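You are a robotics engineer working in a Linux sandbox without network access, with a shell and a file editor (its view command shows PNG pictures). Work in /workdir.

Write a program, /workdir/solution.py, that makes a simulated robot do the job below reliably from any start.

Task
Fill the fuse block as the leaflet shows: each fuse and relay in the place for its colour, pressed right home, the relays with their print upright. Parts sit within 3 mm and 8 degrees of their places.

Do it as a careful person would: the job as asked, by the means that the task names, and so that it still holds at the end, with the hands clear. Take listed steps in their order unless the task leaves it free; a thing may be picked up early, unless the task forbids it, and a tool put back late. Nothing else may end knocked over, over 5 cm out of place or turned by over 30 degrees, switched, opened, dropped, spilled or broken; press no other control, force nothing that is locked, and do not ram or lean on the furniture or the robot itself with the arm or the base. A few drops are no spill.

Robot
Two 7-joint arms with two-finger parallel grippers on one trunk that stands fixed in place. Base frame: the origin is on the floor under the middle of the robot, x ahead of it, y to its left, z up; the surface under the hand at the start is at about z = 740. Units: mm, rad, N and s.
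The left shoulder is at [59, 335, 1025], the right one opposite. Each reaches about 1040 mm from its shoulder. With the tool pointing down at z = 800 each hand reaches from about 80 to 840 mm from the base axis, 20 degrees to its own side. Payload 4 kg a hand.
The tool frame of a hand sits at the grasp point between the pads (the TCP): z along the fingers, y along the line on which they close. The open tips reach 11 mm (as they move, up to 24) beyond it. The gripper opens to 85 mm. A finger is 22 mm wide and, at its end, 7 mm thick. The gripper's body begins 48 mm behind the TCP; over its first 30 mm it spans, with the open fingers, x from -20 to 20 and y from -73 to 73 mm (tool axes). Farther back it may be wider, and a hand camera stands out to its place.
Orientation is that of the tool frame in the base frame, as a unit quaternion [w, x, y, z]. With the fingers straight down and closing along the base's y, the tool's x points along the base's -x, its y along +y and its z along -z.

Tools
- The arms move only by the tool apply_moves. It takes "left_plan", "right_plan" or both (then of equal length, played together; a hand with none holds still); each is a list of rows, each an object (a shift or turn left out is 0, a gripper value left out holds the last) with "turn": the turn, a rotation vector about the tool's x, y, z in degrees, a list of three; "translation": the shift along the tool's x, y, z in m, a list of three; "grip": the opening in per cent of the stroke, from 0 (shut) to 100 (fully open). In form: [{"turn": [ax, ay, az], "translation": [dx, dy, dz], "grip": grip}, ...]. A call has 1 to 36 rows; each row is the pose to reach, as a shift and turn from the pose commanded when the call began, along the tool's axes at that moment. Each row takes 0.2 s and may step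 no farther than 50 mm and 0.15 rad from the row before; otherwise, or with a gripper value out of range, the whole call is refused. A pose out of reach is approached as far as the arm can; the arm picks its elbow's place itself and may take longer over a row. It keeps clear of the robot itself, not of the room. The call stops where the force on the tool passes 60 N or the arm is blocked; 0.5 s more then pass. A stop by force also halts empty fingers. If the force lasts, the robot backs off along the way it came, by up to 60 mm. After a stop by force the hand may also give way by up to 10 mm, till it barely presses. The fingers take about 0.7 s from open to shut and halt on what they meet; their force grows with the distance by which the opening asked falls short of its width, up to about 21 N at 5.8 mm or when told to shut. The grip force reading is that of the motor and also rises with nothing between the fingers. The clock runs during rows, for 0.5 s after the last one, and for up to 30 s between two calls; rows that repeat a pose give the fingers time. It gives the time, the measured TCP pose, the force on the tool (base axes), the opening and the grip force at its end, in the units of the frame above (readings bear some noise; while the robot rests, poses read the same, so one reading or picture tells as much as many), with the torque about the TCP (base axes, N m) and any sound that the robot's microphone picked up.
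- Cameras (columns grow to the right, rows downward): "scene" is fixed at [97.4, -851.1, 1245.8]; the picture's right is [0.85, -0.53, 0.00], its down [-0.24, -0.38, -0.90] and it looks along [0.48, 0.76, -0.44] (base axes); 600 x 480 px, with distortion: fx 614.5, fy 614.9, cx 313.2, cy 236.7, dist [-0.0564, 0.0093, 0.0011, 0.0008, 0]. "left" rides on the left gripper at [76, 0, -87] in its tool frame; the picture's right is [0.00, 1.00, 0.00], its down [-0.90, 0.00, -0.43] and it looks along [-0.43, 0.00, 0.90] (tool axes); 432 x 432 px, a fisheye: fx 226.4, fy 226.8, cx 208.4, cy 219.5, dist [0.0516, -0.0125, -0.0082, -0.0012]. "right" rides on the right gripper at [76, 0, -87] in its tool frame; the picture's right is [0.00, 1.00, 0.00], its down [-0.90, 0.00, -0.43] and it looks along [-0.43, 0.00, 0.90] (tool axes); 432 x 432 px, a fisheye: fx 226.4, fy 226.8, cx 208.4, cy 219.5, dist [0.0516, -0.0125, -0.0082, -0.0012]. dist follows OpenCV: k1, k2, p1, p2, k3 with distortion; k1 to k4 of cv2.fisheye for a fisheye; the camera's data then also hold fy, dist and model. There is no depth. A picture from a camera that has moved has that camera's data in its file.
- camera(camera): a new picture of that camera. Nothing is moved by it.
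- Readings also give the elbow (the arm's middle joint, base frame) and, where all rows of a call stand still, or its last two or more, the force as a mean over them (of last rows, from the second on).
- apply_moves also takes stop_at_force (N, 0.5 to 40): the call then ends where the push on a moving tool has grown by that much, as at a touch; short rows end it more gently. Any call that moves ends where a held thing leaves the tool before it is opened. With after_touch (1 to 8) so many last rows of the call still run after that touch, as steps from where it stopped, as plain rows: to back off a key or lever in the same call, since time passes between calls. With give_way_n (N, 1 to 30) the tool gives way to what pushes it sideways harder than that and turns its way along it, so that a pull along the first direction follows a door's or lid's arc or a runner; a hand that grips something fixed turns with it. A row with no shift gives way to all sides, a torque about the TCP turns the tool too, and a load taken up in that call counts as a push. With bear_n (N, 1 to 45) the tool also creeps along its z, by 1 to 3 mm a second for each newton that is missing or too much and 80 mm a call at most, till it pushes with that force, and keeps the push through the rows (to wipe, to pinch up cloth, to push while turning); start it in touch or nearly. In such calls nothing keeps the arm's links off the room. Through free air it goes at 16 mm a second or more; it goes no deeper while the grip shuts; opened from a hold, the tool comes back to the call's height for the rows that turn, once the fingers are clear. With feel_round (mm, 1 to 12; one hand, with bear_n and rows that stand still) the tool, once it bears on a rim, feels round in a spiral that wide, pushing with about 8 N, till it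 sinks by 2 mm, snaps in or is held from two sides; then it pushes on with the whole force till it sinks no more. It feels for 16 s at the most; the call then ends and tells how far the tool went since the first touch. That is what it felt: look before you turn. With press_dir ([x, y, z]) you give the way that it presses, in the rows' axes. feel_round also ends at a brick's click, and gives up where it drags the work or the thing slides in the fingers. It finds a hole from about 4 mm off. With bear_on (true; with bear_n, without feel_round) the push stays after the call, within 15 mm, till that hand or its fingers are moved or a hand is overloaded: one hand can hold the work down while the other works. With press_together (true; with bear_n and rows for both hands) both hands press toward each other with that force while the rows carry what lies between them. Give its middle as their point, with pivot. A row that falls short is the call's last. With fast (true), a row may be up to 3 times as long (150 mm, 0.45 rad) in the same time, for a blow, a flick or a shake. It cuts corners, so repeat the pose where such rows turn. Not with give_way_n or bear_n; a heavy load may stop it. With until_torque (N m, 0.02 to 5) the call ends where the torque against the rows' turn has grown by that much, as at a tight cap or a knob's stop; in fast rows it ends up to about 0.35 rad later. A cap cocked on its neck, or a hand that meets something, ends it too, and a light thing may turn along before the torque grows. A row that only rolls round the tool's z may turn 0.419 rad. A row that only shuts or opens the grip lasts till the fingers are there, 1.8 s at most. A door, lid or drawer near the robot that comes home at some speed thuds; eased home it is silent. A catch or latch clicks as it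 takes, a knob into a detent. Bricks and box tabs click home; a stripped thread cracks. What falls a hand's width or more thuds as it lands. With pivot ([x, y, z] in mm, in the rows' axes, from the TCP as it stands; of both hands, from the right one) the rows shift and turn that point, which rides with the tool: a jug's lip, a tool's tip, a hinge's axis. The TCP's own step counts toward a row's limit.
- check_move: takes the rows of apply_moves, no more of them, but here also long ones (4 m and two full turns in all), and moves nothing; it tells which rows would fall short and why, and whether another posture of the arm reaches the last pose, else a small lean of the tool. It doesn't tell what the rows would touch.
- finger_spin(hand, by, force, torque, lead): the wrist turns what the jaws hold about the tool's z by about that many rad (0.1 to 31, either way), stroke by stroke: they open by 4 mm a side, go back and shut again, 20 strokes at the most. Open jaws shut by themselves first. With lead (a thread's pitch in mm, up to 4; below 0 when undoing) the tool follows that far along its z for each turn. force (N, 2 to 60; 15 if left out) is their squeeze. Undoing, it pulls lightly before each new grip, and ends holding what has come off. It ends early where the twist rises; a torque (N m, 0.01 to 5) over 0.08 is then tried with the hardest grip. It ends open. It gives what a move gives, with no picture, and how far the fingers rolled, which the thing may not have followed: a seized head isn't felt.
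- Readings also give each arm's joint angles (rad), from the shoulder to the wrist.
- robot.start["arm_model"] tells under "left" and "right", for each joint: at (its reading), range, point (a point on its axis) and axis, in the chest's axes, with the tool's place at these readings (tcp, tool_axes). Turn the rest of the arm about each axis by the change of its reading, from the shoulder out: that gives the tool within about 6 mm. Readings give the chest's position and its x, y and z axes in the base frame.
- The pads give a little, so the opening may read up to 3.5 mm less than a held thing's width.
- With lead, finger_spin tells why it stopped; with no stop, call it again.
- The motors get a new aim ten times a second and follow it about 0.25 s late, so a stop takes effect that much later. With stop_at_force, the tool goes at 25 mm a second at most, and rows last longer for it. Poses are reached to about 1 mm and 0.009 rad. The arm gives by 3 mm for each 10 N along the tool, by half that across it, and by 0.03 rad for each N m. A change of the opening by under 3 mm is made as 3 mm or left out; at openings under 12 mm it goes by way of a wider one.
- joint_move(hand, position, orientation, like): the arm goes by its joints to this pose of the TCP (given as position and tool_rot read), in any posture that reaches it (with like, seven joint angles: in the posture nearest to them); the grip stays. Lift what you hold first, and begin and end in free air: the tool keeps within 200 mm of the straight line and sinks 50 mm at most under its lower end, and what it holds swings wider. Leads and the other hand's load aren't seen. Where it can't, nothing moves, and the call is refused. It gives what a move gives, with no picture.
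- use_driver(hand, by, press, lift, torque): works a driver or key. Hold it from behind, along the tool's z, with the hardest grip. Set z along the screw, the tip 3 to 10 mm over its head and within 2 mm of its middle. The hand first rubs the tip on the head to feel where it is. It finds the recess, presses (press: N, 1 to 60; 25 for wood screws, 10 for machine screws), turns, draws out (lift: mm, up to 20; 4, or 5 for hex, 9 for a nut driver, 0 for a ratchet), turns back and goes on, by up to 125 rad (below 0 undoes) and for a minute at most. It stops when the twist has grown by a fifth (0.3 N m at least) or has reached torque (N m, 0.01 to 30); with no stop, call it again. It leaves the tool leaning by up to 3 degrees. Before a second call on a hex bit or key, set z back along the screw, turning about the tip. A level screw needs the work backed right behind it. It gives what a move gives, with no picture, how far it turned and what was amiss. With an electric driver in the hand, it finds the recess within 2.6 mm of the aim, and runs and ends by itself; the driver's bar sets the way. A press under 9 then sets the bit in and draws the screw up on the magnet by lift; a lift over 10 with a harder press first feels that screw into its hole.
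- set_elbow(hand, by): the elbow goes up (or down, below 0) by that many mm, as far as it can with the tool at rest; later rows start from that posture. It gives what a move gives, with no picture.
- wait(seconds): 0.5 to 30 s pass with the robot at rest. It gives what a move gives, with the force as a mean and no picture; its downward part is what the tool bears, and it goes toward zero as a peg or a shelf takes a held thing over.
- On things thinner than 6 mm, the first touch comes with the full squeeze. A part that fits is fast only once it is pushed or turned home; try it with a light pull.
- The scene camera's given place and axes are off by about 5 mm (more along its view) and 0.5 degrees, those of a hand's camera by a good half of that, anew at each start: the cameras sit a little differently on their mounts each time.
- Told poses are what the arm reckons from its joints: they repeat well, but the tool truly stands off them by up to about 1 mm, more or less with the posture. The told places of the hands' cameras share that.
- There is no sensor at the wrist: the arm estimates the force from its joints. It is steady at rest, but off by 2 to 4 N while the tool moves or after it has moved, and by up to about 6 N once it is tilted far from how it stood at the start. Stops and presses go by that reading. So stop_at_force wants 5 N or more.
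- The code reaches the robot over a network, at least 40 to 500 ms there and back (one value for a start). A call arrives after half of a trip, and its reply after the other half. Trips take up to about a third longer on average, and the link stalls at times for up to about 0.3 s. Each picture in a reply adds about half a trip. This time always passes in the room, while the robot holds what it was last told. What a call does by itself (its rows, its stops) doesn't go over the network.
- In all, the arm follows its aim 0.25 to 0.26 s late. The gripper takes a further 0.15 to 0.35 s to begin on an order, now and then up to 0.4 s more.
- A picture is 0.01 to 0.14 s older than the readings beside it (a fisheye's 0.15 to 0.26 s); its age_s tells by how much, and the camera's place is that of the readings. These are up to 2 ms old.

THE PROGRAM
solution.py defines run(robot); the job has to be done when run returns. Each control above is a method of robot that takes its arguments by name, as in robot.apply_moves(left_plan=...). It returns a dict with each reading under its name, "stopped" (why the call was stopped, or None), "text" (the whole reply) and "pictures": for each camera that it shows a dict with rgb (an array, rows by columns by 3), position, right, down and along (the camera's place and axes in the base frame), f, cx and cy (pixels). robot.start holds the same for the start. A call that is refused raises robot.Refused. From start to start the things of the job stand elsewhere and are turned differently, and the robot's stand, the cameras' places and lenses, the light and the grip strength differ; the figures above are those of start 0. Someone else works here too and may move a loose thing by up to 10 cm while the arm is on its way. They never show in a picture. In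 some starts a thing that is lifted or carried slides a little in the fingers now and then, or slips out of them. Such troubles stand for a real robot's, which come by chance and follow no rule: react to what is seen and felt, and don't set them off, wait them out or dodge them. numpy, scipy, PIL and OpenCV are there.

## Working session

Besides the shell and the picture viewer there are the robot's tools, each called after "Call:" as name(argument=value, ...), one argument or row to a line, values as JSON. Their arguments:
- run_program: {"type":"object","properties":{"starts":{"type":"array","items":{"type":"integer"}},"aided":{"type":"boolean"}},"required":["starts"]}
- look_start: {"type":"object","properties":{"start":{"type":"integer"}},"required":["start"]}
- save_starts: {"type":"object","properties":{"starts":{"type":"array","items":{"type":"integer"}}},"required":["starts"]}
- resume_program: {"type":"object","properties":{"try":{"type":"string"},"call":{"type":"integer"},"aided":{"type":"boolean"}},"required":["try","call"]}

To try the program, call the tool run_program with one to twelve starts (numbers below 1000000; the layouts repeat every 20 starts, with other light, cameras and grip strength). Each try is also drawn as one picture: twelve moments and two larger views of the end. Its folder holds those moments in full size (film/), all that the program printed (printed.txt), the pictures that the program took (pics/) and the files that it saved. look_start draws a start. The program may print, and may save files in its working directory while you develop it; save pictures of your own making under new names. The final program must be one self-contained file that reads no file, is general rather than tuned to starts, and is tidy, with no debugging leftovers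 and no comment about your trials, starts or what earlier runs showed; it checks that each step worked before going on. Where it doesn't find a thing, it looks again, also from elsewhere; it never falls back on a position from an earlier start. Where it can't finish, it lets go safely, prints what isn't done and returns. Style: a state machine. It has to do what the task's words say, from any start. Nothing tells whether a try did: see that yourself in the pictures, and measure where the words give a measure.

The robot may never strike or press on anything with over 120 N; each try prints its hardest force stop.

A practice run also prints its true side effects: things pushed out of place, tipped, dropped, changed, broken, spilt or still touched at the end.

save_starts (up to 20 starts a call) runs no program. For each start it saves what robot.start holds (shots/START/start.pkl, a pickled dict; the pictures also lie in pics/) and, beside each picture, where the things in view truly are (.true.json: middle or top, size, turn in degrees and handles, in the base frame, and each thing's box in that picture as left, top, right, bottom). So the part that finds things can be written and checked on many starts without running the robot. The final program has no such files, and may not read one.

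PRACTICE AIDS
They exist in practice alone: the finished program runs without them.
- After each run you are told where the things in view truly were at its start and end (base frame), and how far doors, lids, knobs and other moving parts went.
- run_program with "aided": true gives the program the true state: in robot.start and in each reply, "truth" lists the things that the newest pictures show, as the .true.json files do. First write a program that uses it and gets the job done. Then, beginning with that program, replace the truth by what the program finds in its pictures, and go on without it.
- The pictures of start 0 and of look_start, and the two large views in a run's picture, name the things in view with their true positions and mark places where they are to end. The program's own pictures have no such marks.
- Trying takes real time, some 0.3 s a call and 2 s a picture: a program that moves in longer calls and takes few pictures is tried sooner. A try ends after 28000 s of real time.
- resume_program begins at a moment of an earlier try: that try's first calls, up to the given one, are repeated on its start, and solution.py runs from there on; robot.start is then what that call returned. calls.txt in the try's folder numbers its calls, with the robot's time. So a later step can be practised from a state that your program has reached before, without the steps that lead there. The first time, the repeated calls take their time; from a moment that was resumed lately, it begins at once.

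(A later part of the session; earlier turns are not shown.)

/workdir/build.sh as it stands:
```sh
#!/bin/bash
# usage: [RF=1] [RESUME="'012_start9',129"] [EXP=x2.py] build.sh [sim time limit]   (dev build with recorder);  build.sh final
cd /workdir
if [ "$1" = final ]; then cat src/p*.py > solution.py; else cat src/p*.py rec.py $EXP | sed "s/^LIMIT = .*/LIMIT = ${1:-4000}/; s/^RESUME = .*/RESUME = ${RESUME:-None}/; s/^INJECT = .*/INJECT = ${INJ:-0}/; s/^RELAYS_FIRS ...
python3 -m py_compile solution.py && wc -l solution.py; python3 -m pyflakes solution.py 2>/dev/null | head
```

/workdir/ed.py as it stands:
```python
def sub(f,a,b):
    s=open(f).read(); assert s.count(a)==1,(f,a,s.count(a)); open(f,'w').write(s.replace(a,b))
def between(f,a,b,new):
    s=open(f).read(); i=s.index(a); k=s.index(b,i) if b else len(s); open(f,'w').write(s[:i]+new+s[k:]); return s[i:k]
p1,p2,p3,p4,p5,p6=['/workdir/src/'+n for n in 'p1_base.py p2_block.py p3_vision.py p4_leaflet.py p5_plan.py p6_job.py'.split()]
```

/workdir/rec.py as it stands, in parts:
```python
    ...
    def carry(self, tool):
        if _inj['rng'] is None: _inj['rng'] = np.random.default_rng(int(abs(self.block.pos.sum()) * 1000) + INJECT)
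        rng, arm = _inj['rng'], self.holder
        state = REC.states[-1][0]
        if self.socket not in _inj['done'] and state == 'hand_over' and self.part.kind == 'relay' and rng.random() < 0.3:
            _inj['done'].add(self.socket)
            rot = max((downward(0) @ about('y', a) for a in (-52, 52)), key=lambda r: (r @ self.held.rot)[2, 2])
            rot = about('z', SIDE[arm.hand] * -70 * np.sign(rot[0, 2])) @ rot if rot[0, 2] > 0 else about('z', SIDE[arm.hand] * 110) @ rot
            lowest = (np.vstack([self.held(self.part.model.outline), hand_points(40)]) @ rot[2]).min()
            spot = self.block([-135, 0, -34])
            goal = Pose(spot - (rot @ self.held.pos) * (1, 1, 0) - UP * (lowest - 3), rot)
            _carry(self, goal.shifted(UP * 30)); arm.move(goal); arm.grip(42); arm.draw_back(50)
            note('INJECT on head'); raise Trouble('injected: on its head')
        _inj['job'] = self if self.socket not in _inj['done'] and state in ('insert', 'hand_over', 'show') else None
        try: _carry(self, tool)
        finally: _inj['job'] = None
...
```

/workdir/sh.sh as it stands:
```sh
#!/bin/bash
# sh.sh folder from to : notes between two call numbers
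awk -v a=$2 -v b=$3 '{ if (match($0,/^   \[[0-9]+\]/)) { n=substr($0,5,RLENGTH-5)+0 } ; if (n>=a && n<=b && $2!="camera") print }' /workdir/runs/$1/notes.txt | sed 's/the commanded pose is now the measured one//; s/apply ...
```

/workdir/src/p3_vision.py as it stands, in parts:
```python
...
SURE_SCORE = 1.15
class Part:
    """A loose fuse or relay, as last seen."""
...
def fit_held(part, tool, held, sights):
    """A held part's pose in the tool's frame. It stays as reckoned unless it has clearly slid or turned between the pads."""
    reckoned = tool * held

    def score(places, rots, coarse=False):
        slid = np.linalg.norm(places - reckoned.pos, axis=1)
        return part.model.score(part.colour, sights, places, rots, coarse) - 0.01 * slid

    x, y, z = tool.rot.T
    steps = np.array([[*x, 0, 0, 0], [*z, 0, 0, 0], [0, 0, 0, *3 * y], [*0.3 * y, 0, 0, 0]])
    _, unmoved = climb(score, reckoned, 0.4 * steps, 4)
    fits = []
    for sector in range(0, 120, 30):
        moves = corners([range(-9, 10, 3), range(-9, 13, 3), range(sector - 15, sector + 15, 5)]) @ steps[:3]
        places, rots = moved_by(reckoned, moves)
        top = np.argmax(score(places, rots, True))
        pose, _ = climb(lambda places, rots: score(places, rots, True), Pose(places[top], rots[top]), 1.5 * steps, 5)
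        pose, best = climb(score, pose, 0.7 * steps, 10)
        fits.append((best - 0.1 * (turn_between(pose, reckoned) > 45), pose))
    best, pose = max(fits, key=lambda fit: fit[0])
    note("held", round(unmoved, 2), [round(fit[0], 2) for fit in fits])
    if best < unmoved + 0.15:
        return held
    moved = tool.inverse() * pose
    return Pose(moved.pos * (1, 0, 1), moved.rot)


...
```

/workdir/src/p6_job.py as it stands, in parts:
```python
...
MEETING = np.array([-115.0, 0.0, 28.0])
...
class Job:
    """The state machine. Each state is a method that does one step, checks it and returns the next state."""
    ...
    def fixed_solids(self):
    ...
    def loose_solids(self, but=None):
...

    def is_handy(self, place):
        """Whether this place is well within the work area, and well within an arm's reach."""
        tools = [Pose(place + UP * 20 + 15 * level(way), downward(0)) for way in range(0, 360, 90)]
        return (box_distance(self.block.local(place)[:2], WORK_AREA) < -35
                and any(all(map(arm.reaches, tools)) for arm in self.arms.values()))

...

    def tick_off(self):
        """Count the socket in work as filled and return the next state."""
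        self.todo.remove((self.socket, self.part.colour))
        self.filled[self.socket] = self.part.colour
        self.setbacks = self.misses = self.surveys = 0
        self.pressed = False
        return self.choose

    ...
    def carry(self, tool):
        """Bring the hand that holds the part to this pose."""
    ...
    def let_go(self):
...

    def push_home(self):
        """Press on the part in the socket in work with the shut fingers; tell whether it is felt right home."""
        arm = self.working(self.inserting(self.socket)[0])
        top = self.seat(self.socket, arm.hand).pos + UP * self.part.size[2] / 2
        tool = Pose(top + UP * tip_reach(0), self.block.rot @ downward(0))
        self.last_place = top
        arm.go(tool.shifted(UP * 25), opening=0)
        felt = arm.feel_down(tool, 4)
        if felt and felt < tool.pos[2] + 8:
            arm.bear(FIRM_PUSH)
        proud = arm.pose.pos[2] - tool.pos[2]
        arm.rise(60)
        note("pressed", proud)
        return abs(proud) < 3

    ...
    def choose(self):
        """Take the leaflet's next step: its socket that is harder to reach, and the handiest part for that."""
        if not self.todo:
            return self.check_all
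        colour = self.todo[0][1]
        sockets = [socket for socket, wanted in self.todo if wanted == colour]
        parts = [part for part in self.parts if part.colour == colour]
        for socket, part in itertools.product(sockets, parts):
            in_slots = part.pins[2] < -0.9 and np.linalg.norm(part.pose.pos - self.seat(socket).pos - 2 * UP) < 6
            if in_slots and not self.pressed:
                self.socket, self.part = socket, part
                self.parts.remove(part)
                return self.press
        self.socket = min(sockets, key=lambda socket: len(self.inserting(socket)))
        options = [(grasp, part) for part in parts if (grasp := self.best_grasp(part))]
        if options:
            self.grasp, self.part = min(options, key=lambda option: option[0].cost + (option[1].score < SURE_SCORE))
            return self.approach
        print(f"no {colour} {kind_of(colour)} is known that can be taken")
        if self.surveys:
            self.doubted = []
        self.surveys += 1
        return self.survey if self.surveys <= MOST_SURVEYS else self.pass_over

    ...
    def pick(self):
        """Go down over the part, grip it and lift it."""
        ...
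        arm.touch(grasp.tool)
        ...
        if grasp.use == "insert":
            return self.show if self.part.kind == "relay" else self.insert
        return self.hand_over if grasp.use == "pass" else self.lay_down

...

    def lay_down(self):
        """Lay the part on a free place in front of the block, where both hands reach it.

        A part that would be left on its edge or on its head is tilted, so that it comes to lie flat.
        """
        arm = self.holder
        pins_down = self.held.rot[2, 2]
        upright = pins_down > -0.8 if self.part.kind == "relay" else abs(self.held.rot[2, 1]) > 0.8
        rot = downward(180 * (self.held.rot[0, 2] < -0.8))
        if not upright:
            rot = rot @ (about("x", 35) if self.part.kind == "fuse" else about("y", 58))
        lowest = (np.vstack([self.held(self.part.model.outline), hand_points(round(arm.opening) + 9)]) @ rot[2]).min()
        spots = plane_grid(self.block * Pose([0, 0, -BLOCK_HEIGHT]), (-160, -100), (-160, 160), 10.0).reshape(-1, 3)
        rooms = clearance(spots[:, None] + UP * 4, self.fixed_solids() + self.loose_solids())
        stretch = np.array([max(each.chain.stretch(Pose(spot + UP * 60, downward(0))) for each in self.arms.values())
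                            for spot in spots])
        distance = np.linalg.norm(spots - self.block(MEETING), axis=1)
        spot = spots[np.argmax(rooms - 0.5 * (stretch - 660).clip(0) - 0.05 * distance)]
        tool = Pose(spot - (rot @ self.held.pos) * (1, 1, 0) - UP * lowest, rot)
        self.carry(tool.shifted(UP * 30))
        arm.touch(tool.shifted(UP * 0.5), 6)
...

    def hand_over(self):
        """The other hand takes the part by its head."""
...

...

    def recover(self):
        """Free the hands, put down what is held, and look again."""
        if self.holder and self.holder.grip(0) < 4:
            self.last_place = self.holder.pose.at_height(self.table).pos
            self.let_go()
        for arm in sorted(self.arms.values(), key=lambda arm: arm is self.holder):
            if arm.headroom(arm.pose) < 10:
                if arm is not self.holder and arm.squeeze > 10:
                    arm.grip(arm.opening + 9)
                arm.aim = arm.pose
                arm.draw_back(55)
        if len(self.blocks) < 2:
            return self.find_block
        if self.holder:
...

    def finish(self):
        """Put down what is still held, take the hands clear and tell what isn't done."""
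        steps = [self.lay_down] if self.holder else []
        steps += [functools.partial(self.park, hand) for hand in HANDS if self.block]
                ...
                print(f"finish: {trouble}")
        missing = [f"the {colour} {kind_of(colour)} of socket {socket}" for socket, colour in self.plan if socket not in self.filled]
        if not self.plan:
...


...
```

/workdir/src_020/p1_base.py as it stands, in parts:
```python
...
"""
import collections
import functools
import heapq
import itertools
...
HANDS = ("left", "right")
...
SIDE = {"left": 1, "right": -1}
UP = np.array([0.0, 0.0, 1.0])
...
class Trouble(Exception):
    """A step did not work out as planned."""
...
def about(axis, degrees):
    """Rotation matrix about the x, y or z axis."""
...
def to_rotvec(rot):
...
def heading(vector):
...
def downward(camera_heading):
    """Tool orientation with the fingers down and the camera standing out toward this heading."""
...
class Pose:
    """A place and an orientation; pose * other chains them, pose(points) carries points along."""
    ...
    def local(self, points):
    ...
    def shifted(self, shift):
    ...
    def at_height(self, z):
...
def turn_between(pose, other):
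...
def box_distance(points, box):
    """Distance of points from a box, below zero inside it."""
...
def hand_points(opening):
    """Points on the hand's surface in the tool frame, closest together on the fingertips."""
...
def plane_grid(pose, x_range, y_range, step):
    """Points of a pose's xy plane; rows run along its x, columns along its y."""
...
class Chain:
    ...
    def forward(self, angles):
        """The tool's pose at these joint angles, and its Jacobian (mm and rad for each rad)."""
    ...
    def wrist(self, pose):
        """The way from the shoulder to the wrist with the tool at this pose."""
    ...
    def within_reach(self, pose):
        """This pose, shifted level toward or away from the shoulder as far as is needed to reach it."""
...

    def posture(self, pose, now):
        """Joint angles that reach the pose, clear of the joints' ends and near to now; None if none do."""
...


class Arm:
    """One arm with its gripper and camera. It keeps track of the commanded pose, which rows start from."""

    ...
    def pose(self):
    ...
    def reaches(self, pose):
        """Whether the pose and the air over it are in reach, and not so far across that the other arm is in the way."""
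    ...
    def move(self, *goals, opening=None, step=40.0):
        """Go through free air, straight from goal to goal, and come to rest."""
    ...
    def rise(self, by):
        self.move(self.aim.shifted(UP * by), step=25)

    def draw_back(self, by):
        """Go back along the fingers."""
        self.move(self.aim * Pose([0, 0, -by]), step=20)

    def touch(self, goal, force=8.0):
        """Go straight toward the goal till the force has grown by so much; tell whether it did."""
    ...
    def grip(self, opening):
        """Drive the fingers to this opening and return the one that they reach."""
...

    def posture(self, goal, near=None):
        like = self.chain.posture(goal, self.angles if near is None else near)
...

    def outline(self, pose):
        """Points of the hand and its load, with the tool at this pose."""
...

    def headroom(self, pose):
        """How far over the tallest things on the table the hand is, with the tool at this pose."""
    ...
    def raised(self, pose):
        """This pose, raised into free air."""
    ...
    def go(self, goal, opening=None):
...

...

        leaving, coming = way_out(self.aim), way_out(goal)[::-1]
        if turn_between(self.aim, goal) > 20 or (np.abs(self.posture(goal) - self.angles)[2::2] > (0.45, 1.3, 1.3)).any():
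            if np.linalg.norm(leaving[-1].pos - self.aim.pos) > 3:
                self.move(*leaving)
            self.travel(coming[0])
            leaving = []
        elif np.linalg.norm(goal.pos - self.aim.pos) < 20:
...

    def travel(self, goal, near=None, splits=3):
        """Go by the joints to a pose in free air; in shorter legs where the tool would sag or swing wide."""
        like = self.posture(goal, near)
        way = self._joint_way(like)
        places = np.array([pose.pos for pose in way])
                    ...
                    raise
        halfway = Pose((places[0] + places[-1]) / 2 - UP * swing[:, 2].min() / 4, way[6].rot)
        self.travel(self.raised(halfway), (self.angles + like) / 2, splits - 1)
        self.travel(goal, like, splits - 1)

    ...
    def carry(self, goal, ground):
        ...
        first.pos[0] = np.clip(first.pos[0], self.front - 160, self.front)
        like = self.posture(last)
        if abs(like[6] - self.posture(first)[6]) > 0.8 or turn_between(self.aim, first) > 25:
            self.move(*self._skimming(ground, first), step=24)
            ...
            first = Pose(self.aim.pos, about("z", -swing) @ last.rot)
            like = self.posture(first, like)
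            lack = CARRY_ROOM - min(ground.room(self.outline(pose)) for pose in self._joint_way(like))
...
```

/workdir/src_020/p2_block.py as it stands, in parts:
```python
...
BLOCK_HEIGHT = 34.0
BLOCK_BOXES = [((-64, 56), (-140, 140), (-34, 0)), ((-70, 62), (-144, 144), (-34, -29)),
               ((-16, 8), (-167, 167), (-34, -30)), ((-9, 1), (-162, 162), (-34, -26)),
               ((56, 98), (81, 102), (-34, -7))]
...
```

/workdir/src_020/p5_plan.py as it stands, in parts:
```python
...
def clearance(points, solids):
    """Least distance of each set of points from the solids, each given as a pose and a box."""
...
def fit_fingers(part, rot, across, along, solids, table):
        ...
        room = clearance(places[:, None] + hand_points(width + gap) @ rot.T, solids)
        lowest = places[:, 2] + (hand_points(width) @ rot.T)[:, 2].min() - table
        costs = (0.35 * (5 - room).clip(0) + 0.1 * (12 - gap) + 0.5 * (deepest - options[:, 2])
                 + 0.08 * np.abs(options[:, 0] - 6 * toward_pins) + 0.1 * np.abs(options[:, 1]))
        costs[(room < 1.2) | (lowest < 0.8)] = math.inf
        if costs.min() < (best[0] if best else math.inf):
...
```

```bash
cd /workdir && sed -i 's/fits.append((best - 0.1 \* (turn/fits.append((best - 0.2 * (turn/' src/p3_vision.py && Q=1 ./sh.sh 020_start18 768 790 150; Q=1 ./sh.sh 020_start14 780 800 150 | head -24
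```

```text
[768] r 2 p [391.9,-113.0,811.0] op 40.0 q [0.57,0.56,-0.01,2.0,0.01,0.58,-0.24] 
pick t1522.0 n768 grey s6 at [ 392.1 -113.   752.3] pins [ 0. -0. 10.] sc 1.75 shift right cost 6.2 op 40.0 h 20
[769] r 10 stop_at_force p [392.4,-113.3,771.4] op 40.0 q [0.57,0.65,-0.01,2.02,0.01,0.47,-0.24] 
[770] r 1 p [392.4,-113.3,771.8] op 28.1 q [0.57,0.64,-0.01,2.02,0.01,0.47,-0.24] 
[771] r 3 p [392.5,-112.9,796.4] op 28.1 q [0.57,0.59,-0.01,2.01,0.01,0.54,-0.24] 
lay_down t1527.5 n771 grey s6 at [ 392.1 -113.   752.3] pins [ 0. -0. 10.] sc 1.75 held [-0.2 -0.  19.1] [  0.  -0. -57.]
[772] r 17 p [397.2,-110.4,802.1] op 28.1 q [0.84,1.1,-0.53,2.53,-1.15,-1.61,-0.18] 
[773] r 2 p [397.0,-112.8,801.6] op 28.1 q [0.66,1.25,-0.79,2.53,-1.17,-1.88,-0.08] 
TROUBLE the right arm fell short of its goal
recover t1535.0 n773 grey s6 at [ 392.1 -113.   752.3] pins [ 0. -0. 10.] sc 1.75 held [-0.2 -0.  19.1] [  0.  -0. -57.]
[774] r 1 p [396.7,-112.6,801.7] op 28.1 q [0.67,1.25,-0.79,2.53,-1.17,-1.89,-0.09] 
[775] r 4 p [389.6,-111.6,806.4] op 28.1 q [0.61,1.34,-0.95,2.53,-1.22,-2.05,-0.04] 
[776] r 4 p [383.0,-109.6,810.4] op 28.1 q [0.63,1.34,-0.97,2.53,-1.25,-2.05,-0.06] 
TROUBLE the right arm fell short of its goal
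recover t1537.9 n776 grey s6 at [ 392.1 -113.   752.3] pins [ 0. -0. 10.] sc 1.75 held [-0.2 -0.  19.1] [  0.  -0. -57.]
[777] r 1 p [383.3,-109.7,810.6] op 28.1 q [0.63,1.33,-0.97,2.53,-1.25,-2.05,-0.06] 
[778] r 4 p [375.7,-108.6,814.8] op 28.1 q [0.66,1.33,-0.99,2.54,-1.29,-2.06,-0.08] 
[779] r 4 p [362.6,-107.0,822.8] op 28.1 q [0.7,1.31,-1.02,2.53,-1.38,-2.05,-0.11] 
TROUBLE the right arm fell short of its goal
recover t1540.8 n779 grey s6 at [ 392.1 -113.   752.3] pins [ 0. -0. 10.] sc 1.75 held [-0.2 -0.  19.1] [  0.  -0. -57.]
[780] r 1 p [362.7,-107.0,822.7] op 28.1 q [0.7,1.31,-1.02,2.53,-1.38,-2.05,-0.11] 
[781] r 4 p [323.8,-103.5,846.5] op 28.1 q [0.85,1.26,-1.11,2.53,-1.61,-2.05,-0.23] 
[782] r 2 p [320.4,-103.5,849.3] op 28.1 q [0.85,1.25,-1.13,2.53,-1.63,-2.04,-0.23] 
TROUBLE the right arm fell short of its goal
recover t1543.9 n782 grey s6 at [ 392.1 -113.   752.3] pins [ 0. -0. 10.] sc 1.75 held [-0.2 -0.  19.1] [  0.  -0. -57.]
[783] r 1 p [320.5,-103.5,849.2] op 28.1 q [0.85,1.25,-1.13,2.53,-1.63,-2.04,-0.23] 
lay_down t1544.8 n783 grey s6 at [ 392.1 -113.   752.3] pins [ 0. -0. 10.] sc 1.75 held [-0.2 -0.  19.1] [  0.  -0. -57.]
[784] r 12 p [410.1,-103.2,811.7] op 28.1 q [-0.17,1.14,-1.39,1.9,-1.94,-1.28,1.49] 
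[785] r 3 p [410.2,-104.0,854.8] op 28.1 q [-0.19,1.08,-1.47,1.86,-2.02,-1.35,1.53] 
[786] REFUSED joint_move it found no way there; nothing moved
TROUBLE a move of the right arm was refused: it found no way there; nothing moved
recover t1549.5 n786 grey s6 at [ 392.1 -113.   752.3] pins [ 0. -0. 10.] sc 1.75 held [-0.2 -0.  19.1] [  0.  -0. -57.]
[787] r 1 p [410.1,-103.9,854.3] op 28.1 q [-0.19,1.08,-1.47,1.86,-2.02,-1.35,1.53] 
lay_down t1550.6 n787 grey s6 at [ 392.1 -113.   752.3] pins [ 0. -0. 10.] sc 1.75 held [-0.2 -0.  19.1] [  0.  -0. -57.]
[788] r 17 p [395.8,-114.7,800.8] op 28.1 q [0.58,1.35,-0.93,2.53,-1.17,-2.05,-0.02] 
[789] r 2 p [395.5,-115.4,799.6] op 28.1 q [0.58,1.36,-0.93,2.53,-1.17,-2.05,-0.02] 
TROUBLE the right arm fell short of its goal
recover t1555.6 n789 grey s6 at [ 392.1 -113.   752.3] pins [ 0. -0. 10.] sc 1.75 held [-0.2 -0.  19.1] [  0.  -0. -57.]
[790] r 1 p [395.4,-115.6,799.5] op 28.1 q [0.58,1.36,-0.93,2.53,-1.18,-2.05,-0.02] 
[780] r 2 p [338.7,68.6,775.3] op 28.1 q [0.38,1.03,-0.44,2.45,0.23,-1.02,0.56] 
[781] r 1 p [338.7,68.5,775.3] op 42.1 q [0.38,1.03,-0.44,2.45,0.22,-1.02,0.56] 
[782] r 4 p [329.3,42.4,797.8] op 42.1 q [0.16,1.07,-0.69,2.53,0.08,-1.0,0.83] 
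[783] r 2 p [329.7,41.1,798.4] op 42.1 q [0.05,1.17,-0.86,2.53,-0.06,-1.0,1.05] 
TROUBLE the right arm fell short of its goal
recover t1396.7 n783 grey s6 at [536.4 -98.9 754.1] pins [-4. -9. -0.] sc 1.61 held [-3.1  0.  18.9] [57.  0.  0.]
[784] r 1 p [329.5,41.0,799.2] op 0.0 q [0.05,1.16,-0.86,2.53,-0.06,-1.0,1.04] 
[785] r 1 p [329.5,41.0,799.1] op 10.1 q [0.05,1.16,-0.86,2.53,-0.06,-1.0,1.04] 
[786] r 4 p [330.1,40.7,799.6] op 10.1 q [0.01,1.21,-0.93,2.53,-0.12,-1.0,1.15] 
[787] r 4 p [329.6,39.7,800.6] op 10.1 q [-0.04,1.27,-1.01,2.53,-0.19,-1.02,1.25] 
TROUBLE the right arm fell short of its goal
recover t1401.2 n787 grey s6 at [536.4 -98.9 754.1] pins [-4. -9. -0.] sc 1.61
[788] r 4 p [330.2,39.3,801.2] op 10.1 q [-0.07,1.33,-1.08,2.53,-0.26,-1.04,1.36] 
[789] r 4 p [329.7,39.0,801.6] op 10.1 q [-0.09,1.37,-1.13,2.53,-0.3,-1.05,1.43] 
TROUBLE the right arm fell short of its goal
recover t1402.8 n789 grey s6 at [536.4 -98.9 754.1] pins [-4. -9. -0.] sc 1.61
[790] r 4 p [330.2,38.2,802.3] op 10.1 q [-0.12,1.42,-1.19,2.53,-0.35,-1.07,1.51] 
[791] r 4 p [329.9,37.1,803.1] op 10.1 q [-0.14,1.48,-1.25,2.53,-0.41,-1.11,1.6] 
TROUBLE the right arm fell short of its goal
recover t1404.3 n791 grey s6 at [536.4 -98.9 754.1] pins [-4. -9. -0.] sc 1.61
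[792] r 4 p [330.1,36.5,803.8] op 10.1 q [-0.18,1.7,-1.46,2.53,-0.56,-1.25,1.89] 
[793] r 4 p [330.9,35.1,805.1] op 10.1 q [-0.19,1.72,-1.47,2.53,-0.57,-1.26,1.91] 
TROUBLE the right arm fell short of its goal
recover t1406.3 n793 grey s6 at [536.4 -98.9 754.1] pins [-4. -9. -0.] sc 1.61
```

```bash
cd /workdir && export OMP_NUM_THREADS=1 OPENBLAS_NUM_THREADS=1 && cat > e.py <<'E'
from ed import *
between(p1,'''    def posture(self, pose, now):''','''class Arm:''','''    def solve(self, pose, angles, pull=0.0):
        """Joint angles near these that reach the pose, clear of the joints' ends; None if none do.

        The pull brings the elbow in line with the hand.
        """
        margin = np.array([0.3, 0.3, 0.3, 0.1, 0.3, 0.2, 0.3])
        low, high = self.limit[:, 0] + margin, self.limit[:, 1] - margin
        weight = np.array([1, 1, 1, 300, 300, 300.0])
        for _ in range(25):
            tool, jacobian = self.forward(angles)
            miss = np.r_[pose.pos - tool.pos, to_rotvec(pose.rot @ tool.rot.T)] * weight
            excess = np.clip(angles, low, high) - angles
            rows = np.vstack([jacobian * weight[:, None], np.diag(60.0 * (excess != 0)), pull * np.eye(7)[2], 2 * np.eye(7)])
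            step = np.linalg.lstsq(rows, np.r_[miss, 60 * excess, -pull * angles[2], np.zeros(7)], rcond=None)[0]
            angles = angles + step / max(1.0, np.abs(step).max() / 0.6)
            if np.abs(step).max() < 0.003:
                break
        return angles if np.linalg.norm(miss) < 4 and np.abs(excess).max() < 0.1 else None

    def posture(self, pose, now):
        """Joint angles that reach the pose with the elbow up and the wrist bent the usual way, near to now."""
        swing = math.radians(heading(self.wrist(pose))) * np.sign(self.axes[0][2])
        best, best_cost = None, math.inf
        for forearm, roll in itertools.product((0.0, -1.3, 1.3), (-2.0, 0.0, 2.0)):
            angles = self.solve(pose, np.array([swing, 0.7, 0.0, 1.5, forearm, 1.0, roll]), pull=5)
            if angles is not None and angles[5] > 0:
                cost = 4 * abs(angles[2]) + abs(angles[4]) + 0.15 * np.abs(angles - now).sum()
                if cost < best_cost:
                    best, best_cost = angles, cost
            if best_cost < 1.2:
                break
        if best is None:
            raise Trouble(f"the arm has no posture for {np.round(pose.pos)}")
        return best


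''')
between(p1,'''    def posture(self, goal, near=None):''','''    def outline''','')
sub(p1,'''        self.move(self.aim.shifted(UP * by), step=25)''','''        self.move(self.chain.within_reach(self.aim.shifted(UP * by)), step=25)''')
sub(p1,'''        self.move(self.aim * Pose([0, 0, -by]), step=20)''','''        self.move(self.chain.within_reach(self.aim * Pose([0, 0, -by])), step=20)''')
sub(p1,'''        if turn_between(self.aim, goal) > 20 or (np.abs(self.posture(goal) - self.angles)[2::2] > (0.45, 1.3, 1.3)).any():
''','''        change = np.abs(self.chain.posture(goal, self.angles) - self.angles)
        if turn_between(self.aim, goal) > 20 or (change[2::2] > (0.45, 1.3, 1.3)).any():
''')
sub(p1,'''            self.travel(coming[0])
''','''            self.travel(coming[0], self.chain.posture(coming[0], self.angles))
''')
sub(p1,'''    def travel(self, goal, near=None, splits=3):
        """Go by the joints to a pose in free air; in shorter legs where the tool would sag or swing wide."""
        like = self.posture(goal, near)
''','''    def travel(self, goal, like, splits=3):
        """Go by the joints to a pose in free air and its posture; in shorter legs where the tool would sag or swing wide."""
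''')
sub(p1,'''        halfway = Pose((places[0] + places[-1]) / 2 - UP * swing[:, 2].min() / 4, way[6].rot)
        self.travel(self.raised(halfway), (self.angles + like) / 2, splits - 1)
''','''        halfway = self.raised(Pose((places[0] + places[-1]) / 2 - UP * swing[:, 2].min() / 4, way[6].rot))
        between = self.chain.solve(halfway, (self.angles + like) / 2)
        self.travel(halfway, self.chain.posture(halfway, like) if between is None else between, splits - 1)
''')
sub(p1,'''        like = self.posture(last)
        if abs(like[6] - self.posture(first)[6]) > 0.8''','''        like = self.chain.posture(last, self.angles)
        if abs(like[6] - self.chain.posture(first, self.angles)[6]) > 0.8''')
sub(p1,'''like = self.posture(first, like)''','''like = self.chain.posture(first, like)''')
sub(p1,'import collections\n','import collections\nimport contextlib\n')

sub(p5,'''        lowest = places[:, 2] + (hand_points(width) @ rot.T)[:, 2].min() - table
''','''        shut = places[:, None] + hand_points(width) @ rot.T
''')
sub(p5,'''        costs[(room < 1.2) | (lowest < 0.8)] = math.inf''','''        costs[(room < 1.2) | (clearance(shut, solids) < 0.5) | (shut[..., 2].min(1) < table + 0.8)] = math.inf''')

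sub(p6,'''            return self.show if self.part.kind == "relay" else self.insert''','''            return self.show if self.part.kind == "relay" or self.setbacks else self.insert''')
between(p6,'''    def lay_down(self):''','''    def hand_over''','''    def lay_down(self):
        """Lay the part on a free place in front of the block, where both hands reach it."""
        arm, rot, solids = self.holder, self.laying_rot(), self.fixed_solids() + self.loose_solids()
        points = np.vstack([self.held(self.part.model.outline), hand_points(round(arm.opening) + 9)]) @ rot.T
        offset = -(rot @ self.held.pos) * (1, 1, 0) - UP * points[:, 2].min()

        def merit(spot):
            stretch = max(each.chain.stretch(Pose(spot + UP * 60, downward(0))) for each in self.arms.values())
            return (clearance((spot + UP * 4)[None], solids) + 4 * min(8, clearance(spot + offset + points, solids))
                    + 100 * arm.reaches(Pose(spot + offset, rot)) - 0.5 * max(0, stretch - 660)
                    - 0.05 * np.linalg.norm(spot - self.block(MEETING)))

        spots = plane_grid(self.block * Pose([0, 0, -BLOCK_HEIGHT]), (-160, -100), (-165, 165), 15.0)
        self.last_place = max(spots.reshape(-1, 3), key=merit)
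        tool = Pose(self.last_place + offset, rot)
        self.carry(tool.shifted(UP * 30))
        self.set_down(tool.pos[2] + 0.5)
        return self.search

''')
sub(p6,'''    def tick_off(self):''','''    def laying_rot(self):
        """The tool's orientation for laying the held part down: tilted, if the part would be left on its edge or its head."""
        side = SIDE[self.holder.hand]
        for tilt, turn in ((0, 180 * (self.held.rot[0, 2] < -0.8)), (35, 0), (35, -90 * side), (58, -90 * side)):
            rot = self.block.rot @ about("x", -side * tilt) @ downward(turn)
            _, face_up, pins_up = rot[2] @ self.held.rot
            if abs(face_up) > 0.5 if self.part.kind == "fuse" else pins_up < 0.6:
                break
        return rot

    def tick_off(self):''')
sub(p6,'''    def push_home(self):''','''    def set_down(self, lowest):
        """Lower the held part till it rests or the tool is this low, and leave it there."""
        arm = self.holder
        arm.touch(arm.aim.at_height(lowest), 6)
        self.let_go()
        arm.draw_back(50)

    def push_home(self):''')
between(p6,'''    def recover(self):''','''        if len(self.blocks) < 2''','''    def recover(self):
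        """Free the hands, put down what is held, and look again."""
        for arm in sorted(self.arms.values(), key=lambda arm: arm is self.holder):
            if arm.headroom(arm.pose) < 10:
                if arm is not self.holder and arm.squeeze > 10:
                    arm.grip(arm.opening + 9)
                arm.aim = arm.pose
                with contextlib.suppress(Trouble):
                    arm.draw_back(55)
        if self.holder and self.holder.grip(0) < 4:
            self.last_place = self.holder.pose.at_height(self.table).pos
            self.let_go()
''')
between(p6,'''        steps = [self.lay_down] if self.holder else []''','''        missing =''','''        steps = [lambda: self.holder and self.lay_down(), lambda: self.holder and self.set_down(self.table + 20)]
        for step in steps + [functools.partial(self.park, hand) for hand in HANDS if self.block]:
            try:
                step()
            except Trouble as trouble:
                print(f"finish: {trouble}")
''')
E
python3 e.py; grep -n "posture" src/*.py mock.py | cut -c1-140; cat mock.py | head -70
```

```text
src/p1_base.py:254:    """An arm's kinematics, used to choose postures with the elbow up and in line with the hand."""
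src/p1_base.py:311:    def posture(self, pose, now):
src/p1_base.py:324:            raise Trouble(f"the arm has no posture for {np.round(pose.pos)}")
src/p1_base.py:473:        A shift is made in straight lines; a turn or a change of posture is made by the joints.
src/p1_base.py:479:        change = np.abs(self.chain.posture(goal, self.angles) - self.angles)
src/p1_base.py:483:            self.travel(coming[0], self.chain.posture(coming[0], self.angles))
src/p1_base.py:500:        """Go by the joints to a pose in free air and its posture; in shorter legs where the tool would sag or swing wide
src/p1_base.py:516:        self.travel(halfway, self.chain.posture(halfway, like) if between is None else between, splits - 1)
src/p1_base.py:535:        like = self.chain.posture(last, self.angles)
src/p1_base.py:536:        if abs(like[6] - self.chain.posture(first, self.angles)[6]) > 0.8 or turn_between(self.aim, first) > 25:
src/p1_base.py:540:            like = self.chain.posture(first, like)
import dev
from dev import *
from t12 import job_of
class Fake:
    class Refused(Exception): pass
    def __init__(s,j): s.j=j; s.t=0; s.joint=0; s.worst=collections.defaultdict(lambda:-1e9); s.state=''; s.H=[]
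    def mark(s,k,v):
        if v>s.worst[k]: s.worst[k]=v; s.worst[k+'@']=s.state
    def watch(s,a,q):
        j=s.j; tool,_=a.chain.forward(q); o=j.arms[OTHER[a.hand]]
        P=tool(hand_points(round(a.opening)))
        s.mark('sheet',-float(clearance(P,[(j.sheet,SHEET_BOX)])))
        if os.environ.get('W') and clearance(P,[(j.sheet,SHEET_BOX)])<6:
            D=box_distance(j.sheet.local(P),SHEET_BOX); print(s.state,j.grasp.use,j.block.local(tool.pos),round(heading(tool.rot[:,0])),round(a.opening),'pt',tool.local(P[D.argmin()]),j.sheet.local(P[D.argmin()]),D.min().round(1),'part',j.block.local(j.part.pose.pos))
        if s.state not in('pick','drag','insert','press','lay_down','approach'):
            Q=P if not a.load else np.vstack([P,tool(a.load)])
            s.mark('fixed',-float(clearance(Q,j.fixed_solids()+j.loose_solids())))
        if s.state not in('hand_over','inspect'): s.mark('other',-float(min(box_distance(o.pose.local(P),b).min() for b in HAND_BOXES+finger_boxes(o.opening))))
        if a.hand=='left': s.mark('wristy',float(j.block.local(tool.pos-309*tool.rot[:,2])[1]))
        if a.load: s.H.append(tool(np.mean(a.load,0))[2]-740)
        s.mark('q3',abs(q[2])); s.mark('q4',q[3]); s.mark('q6',abs(q[5])); s.mark('q7',abs(q[6]))
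    def reply(s,a,q,pose,op):
        x,y,z,w=Rotation.from_matrix(pose.rot).as_quat(); h=a.hand
        return {h+'_position':pose.pos,h+'_tool_rot':[w,x,y,z],h+'_joint angles':q,h+'_opening':op,'stopped':None,'heard':'snap'}
    def apply_moves(s,left_plan=None,right_plan=None,**kw):
        a=s.j.arms['left' if left_plan else 'right']; q=a.angles; op=a.opening
        for row in left_plan or right_plan:
            goal=a.aim*Pose(np.array(row['translation'])*1000,from_rotvec(np.radians(row['turn'])))
            for _ in range(4):
                t,J=a.chain.forward(q); W=np.array([1,1,1,300,300,300.]); e=np.r_[goal.pos-t.pos,to_rotvec(goal.rot@t.rot.T)]*W; J=J*W[:,None]
                q=q+J.T@np.linalg.solve(J@J.T+25*np.eye(6),e)
            s.mark('miss',np.linalg.norm(a.chain.forward(q)[0].pos-goal.pos)); s.watch(a,q); s.t+=.2
            if 'grip' in row:
                op=row['grip']*.85
                if op==0 and s.state in('pick','hand_over'): op=s.j.part.size[1] if s.state=='hand_over' or abs(s.j.part.pose.rot[:,1]@goal.rot[:,1])>.7 else s.j.part.size[0]
        s.t+=.7; r=s.reply(a,q,goal,op)
        if s.state=='drag' and 'stop_at_force' in kw: r['stopped']='measured'
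        if 'feel_round' in kw: r=s.reply(a,q,goal.shifted(-UP*16.5),op); r['stopped']='measured'
        return r
    def joint_move(s,hand,position,orientation,like):
        a=s.j.arms[hand]; w,x,y,z=orientation
        for q in np.linspace(a.angles,like,15): s.watch(a,q)
        s.t+=1.5+np.abs(a.angles-like).max()/.35; s.joint+=1
        return s.reply(a,np.array(like),Pose(position,Rotation.from_quat([x,y,z,w]).as_matrix()),a.opening)
dev.confirm_part=lambda p,*a:p; dev.fit_held=lambda p,t,h,s:h; dev.is_seated=lambda *a:True
rng=np.random.default_rng(0); dev.find_roll=lambda *a:90*int(rng.integers(4))
Arm.look=lambda s:None; Job.sight=lambda s,v:None; Job.sights_of_held=lambda s,*v:None
def prepared(n):
    j=job_of(n); f=Fake(j); j.blocks={h:j.block for h in HANDS}
    for a in j.arms.values(): a.robot=f; a.front,a.middle,a.table=j.block.pos[0]+45,j.block.pos[1],740
    return j,f
if __name__=='__main__':
  for n in map(int,sys.argv[1:]):
    j,f=prepared(n); st=j.choose; t0=time.time(); c=collections.Counter()
    try:
        while st:
            f.state=st.__name__; c[f.state]+=1
            if f.state=='check_all': break
            if f.state in('search','survey'): print('  ',f.state,j.part); break
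            if os.environ.get('V'): print(f.state,j.part,j.part and j.block.local(j.part.pose.pos),j.part and j.part.pins,j.grasp and j.grasp[:3],j.socket)
            if sum(c.values())>200: print('LOOP',n); break
            st=st()
        j.finish()
    except Trouble as e: print('TROUBLE',f.state,e)
    print(n,'H',np.percentile(f.H,[25,50,75,90,100]).round(),'sim',round(f.t),'joint',f.joint,'cpu',round(time.time()-t0),' '.join(f"{k}={v:.1f}@{f.worst[k+'@'][:4]}" for k,v in list(f.worst.items()) if k[-1]!='@'),flush=True)
```

```bash
cd /workdir && export OMP_NUM_THREADS=1 OPENBLAS_NUM_THREADS=1 && cat > e.py <<'E'
from ed import *
between('rec.py',"            rot = max((downward(0) @ about('y', a)","            lowest = ","""            rot = self.block.rot @ about('x', -SIDE[arm.hand] * 58) @ downward(-90 * SIDE[arm.hand])
""")
sub('mock.py',"dev.confirm_part=","""def _search(s): s.parts.append(Part(s.part.colour,s.lay)); return s.choose
_lg=Job.let_go
def _let(s): s.lay=s.holder.pose*s.held; _lg(s)
Job.let_go=_let; _search.__name__='search2'; Job.search=_search
dev.confirm_part=""")
E
python3 e.py; ./build.sh; (timeout 550 python3 mock.py 0 2 6 8 10 12 14 > o0.txt 2>&1 & timeout 550 python3 mock.py 1 3 5 7 9 11 18 > o1.txt 2>&1; wait); cat o0.txt o1.txt | cut -c1-250
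```

```text
2086 solution.py
not done: the block and its leaflet weren't made out, so nothing is filled
0 H [46. 50. 53. 58. 83.] sim 1022 joint 78 cpu 44 sheet=-4.7@hand other=-18.2@inse q3=0.8@inse q4=2.3@pick q6=1.4@appr q7=2.6@appr wristy=564.5@inse miss=0.0@inse fixed=-4.7@hand
not done: the block and its leaflet weren't made out, so nothing is filled
2 H [46. 49. 54. 67. 84.] sim 773 joint 56 cpu 23 sheet=-14.6@appr other=-14.7@show q3=1.1@appr q4=2.4@pick q6=1.5@appr q7=2.8@appr wristy=564.5@inse miss=0.0@inse fixed=-10.0@hand
not done: the block and its leaflet weren't made out, so nothing is filled
6 H [45. 49. 53. 67. 84.] sim 1064 joint 81 cpu 32 sheet=-4.4@pick other=-14.7@show q3=1.1@inse q4=2.5@appr q6=1.4@appr q7=2.8@lay_ wristy=564.5@inse miss=0.0@inse fixed=-10.0@hand
not done: the block and its leaflet weren't made out, so nothing is filled
8 H [42. 49. 52. 56. 83.] sim 1063 joint 82 cpu 33 sheet=-3.1@drag other=-14.3@show q3=1.0@inse q4=2.3@appr q6=1.5@appr q7=2.8@appr wristy=564.5@inse miss=0.0@inse fixed=-11.1@hand
not done: the block and its leaflet weren't made out, so nothing is filled
10 H [47. 50. 53. 67. 83.] sim 897 joint 66 cpu 30 sheet=-1.6@pick other=-14.3@show q3=1.1@appr q4=2.2@appr q6=1.6@appr q7=2.9@appr wristy=564.5@inse miss=0.0@appr fixed=-9.8@hand
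not done: the block and its leaflet weren't made out, so nothing is filled
12 H [46. 49. 54. 58. 79.] sim 1013 joint 74 cpu 40 sheet=-7.3@drag other=-14.7@show q3=1.0@appr q4=2.2@appr q6=1.5@appr q7=2.8@inse wristy=564.5@inse miss=0.0@appr fixed=-10.0@hand
not done: the block and its leaflet weren't made out, so nothing is filled
14 H [43. 49. 53. 57. 79.] sim 1030 joint 84 cpu 34 sheet=-7.2@pick other=-16.1@inse q3=1.0@inse q4=2.5@appr q6=1.5@appr q7=2.8@appr wristy=564.5@inse miss=0.0@inse fixed=-10.0@hand
not done: the block and its leaflet weren't made out, so nothing is filled
1 H [43. 49. 52. 57. 83.] sim 1000 joint 81 cpu 27 sheet=-20.0@inse other=-16.2@inse q3=0.9@appr q4=2.4@appr q6=1.5@appr q7=2.8@appr wristy=564.5@inse miss=0.0@inse fixed=-10.0@hand
not done: the block and its leaflet weren't made out, so nothing is filled
3 H [42. 49. 52. 56. 83.] sim 1095 joint 85 cpu 38 sheet=-5.1@pick other=-20.2@inse q3=0.9@inse q4=2.4@appr q6=1.4@appr q7=2.8@inse wristy=564.5@inse miss=0.0@inse fixed=-10.2@hand
not done: the block and its leaflet weren't made out, so nothing is filled
5 H [46. 49. 53. 58. 83.] sim 1085 joint 86 cpu 30 sheet=-9.9@pick other=-14.3@show q3=1.3@appr q4=2.5@appr q6=1.5@appr q7=2.8@appr wristy=564.5@inse miss=0.0@inse fixed=-10.0@hand
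not done: the block and its leaflet weren't made out, so nothing is filled
7 H [46. 49. 52. 58. 83.] sim 1005 joint 70 cpu 29 sheet=-14.1@hand other=-14.7@show q3=1.1@show q4=2.2@appr q6=1.5@appr q7=2.9@appr wristy=564.5@inse miss=0.0@appr fixed=-10.0@hand
not done: the block and its leaflet weren't made out, so nothing is filled
9 H [42. 49. 53. 58. 83.] sim 926 joint 60 cpu 27 sheet=-13.6@pick other=-14.3@show q3=1.0@show q4=2.1@pick q6=1.7@appr q7=2.8@hand miss=0.0@hand fixed=-10.0@hand wristy=564.5@inse
not done: the block and its leaflet weren't made out, so nothing is filled
11 H [44. 49. 54. 58. 85.] sim 969 joint 78 cpu 35 sheet=-5.6@drag other=-17.8@inse q3=1.1@appr q4=2.5@appr q6=1.5@appr q7=2.8@appr wristy=564.5@inse miss=0.0@appr fixed=-10.0@hand
not done: the block and its leaflet weren't made out, so nothing is filled
18 H [44. 49. 52. 56. 79.] sim 1121 joint 82 cpu 39 sheet=-25.8@inse other=-20.7@inse q3=1.2@hand q4=2.4@appr q6=1.7@hand q7=2.8@appr miss=0.0@inse fixed=-10.9@hand wristy=564.5@inse
```

```bash
cd /workdir && cat > e.py <<'E'
from ed import *
sub(p6,'''            self.grasp, self.part = min(options, key=lambda option: option[0].cost + (option[1].score < SURE_SCORE))
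''','''            self.grasp, self.part = min(options, key=lambda option: option[0].cost - self.urgency(option[1]))
''')
sub(p6,'''    def is_handy(self, place):''','''    def urgency(self, part):
        """A part that is clearly seen is taken first, above all if it lies in the way on the block."""
        on_block = box_distance(self.block.local(part.pose.pos)[:2], BLOCK_BOXES[0][:2]) < 0
        return (part.score > SURE_SCORE) * (1 + 20 * on_block)

    def is_handy(self, place):''')
E
python3 e.py; INJ=2 ./build.sh 3000; mkdir -p src_021 && cp src/* src_021/
```

```text
2091 solution.py
```

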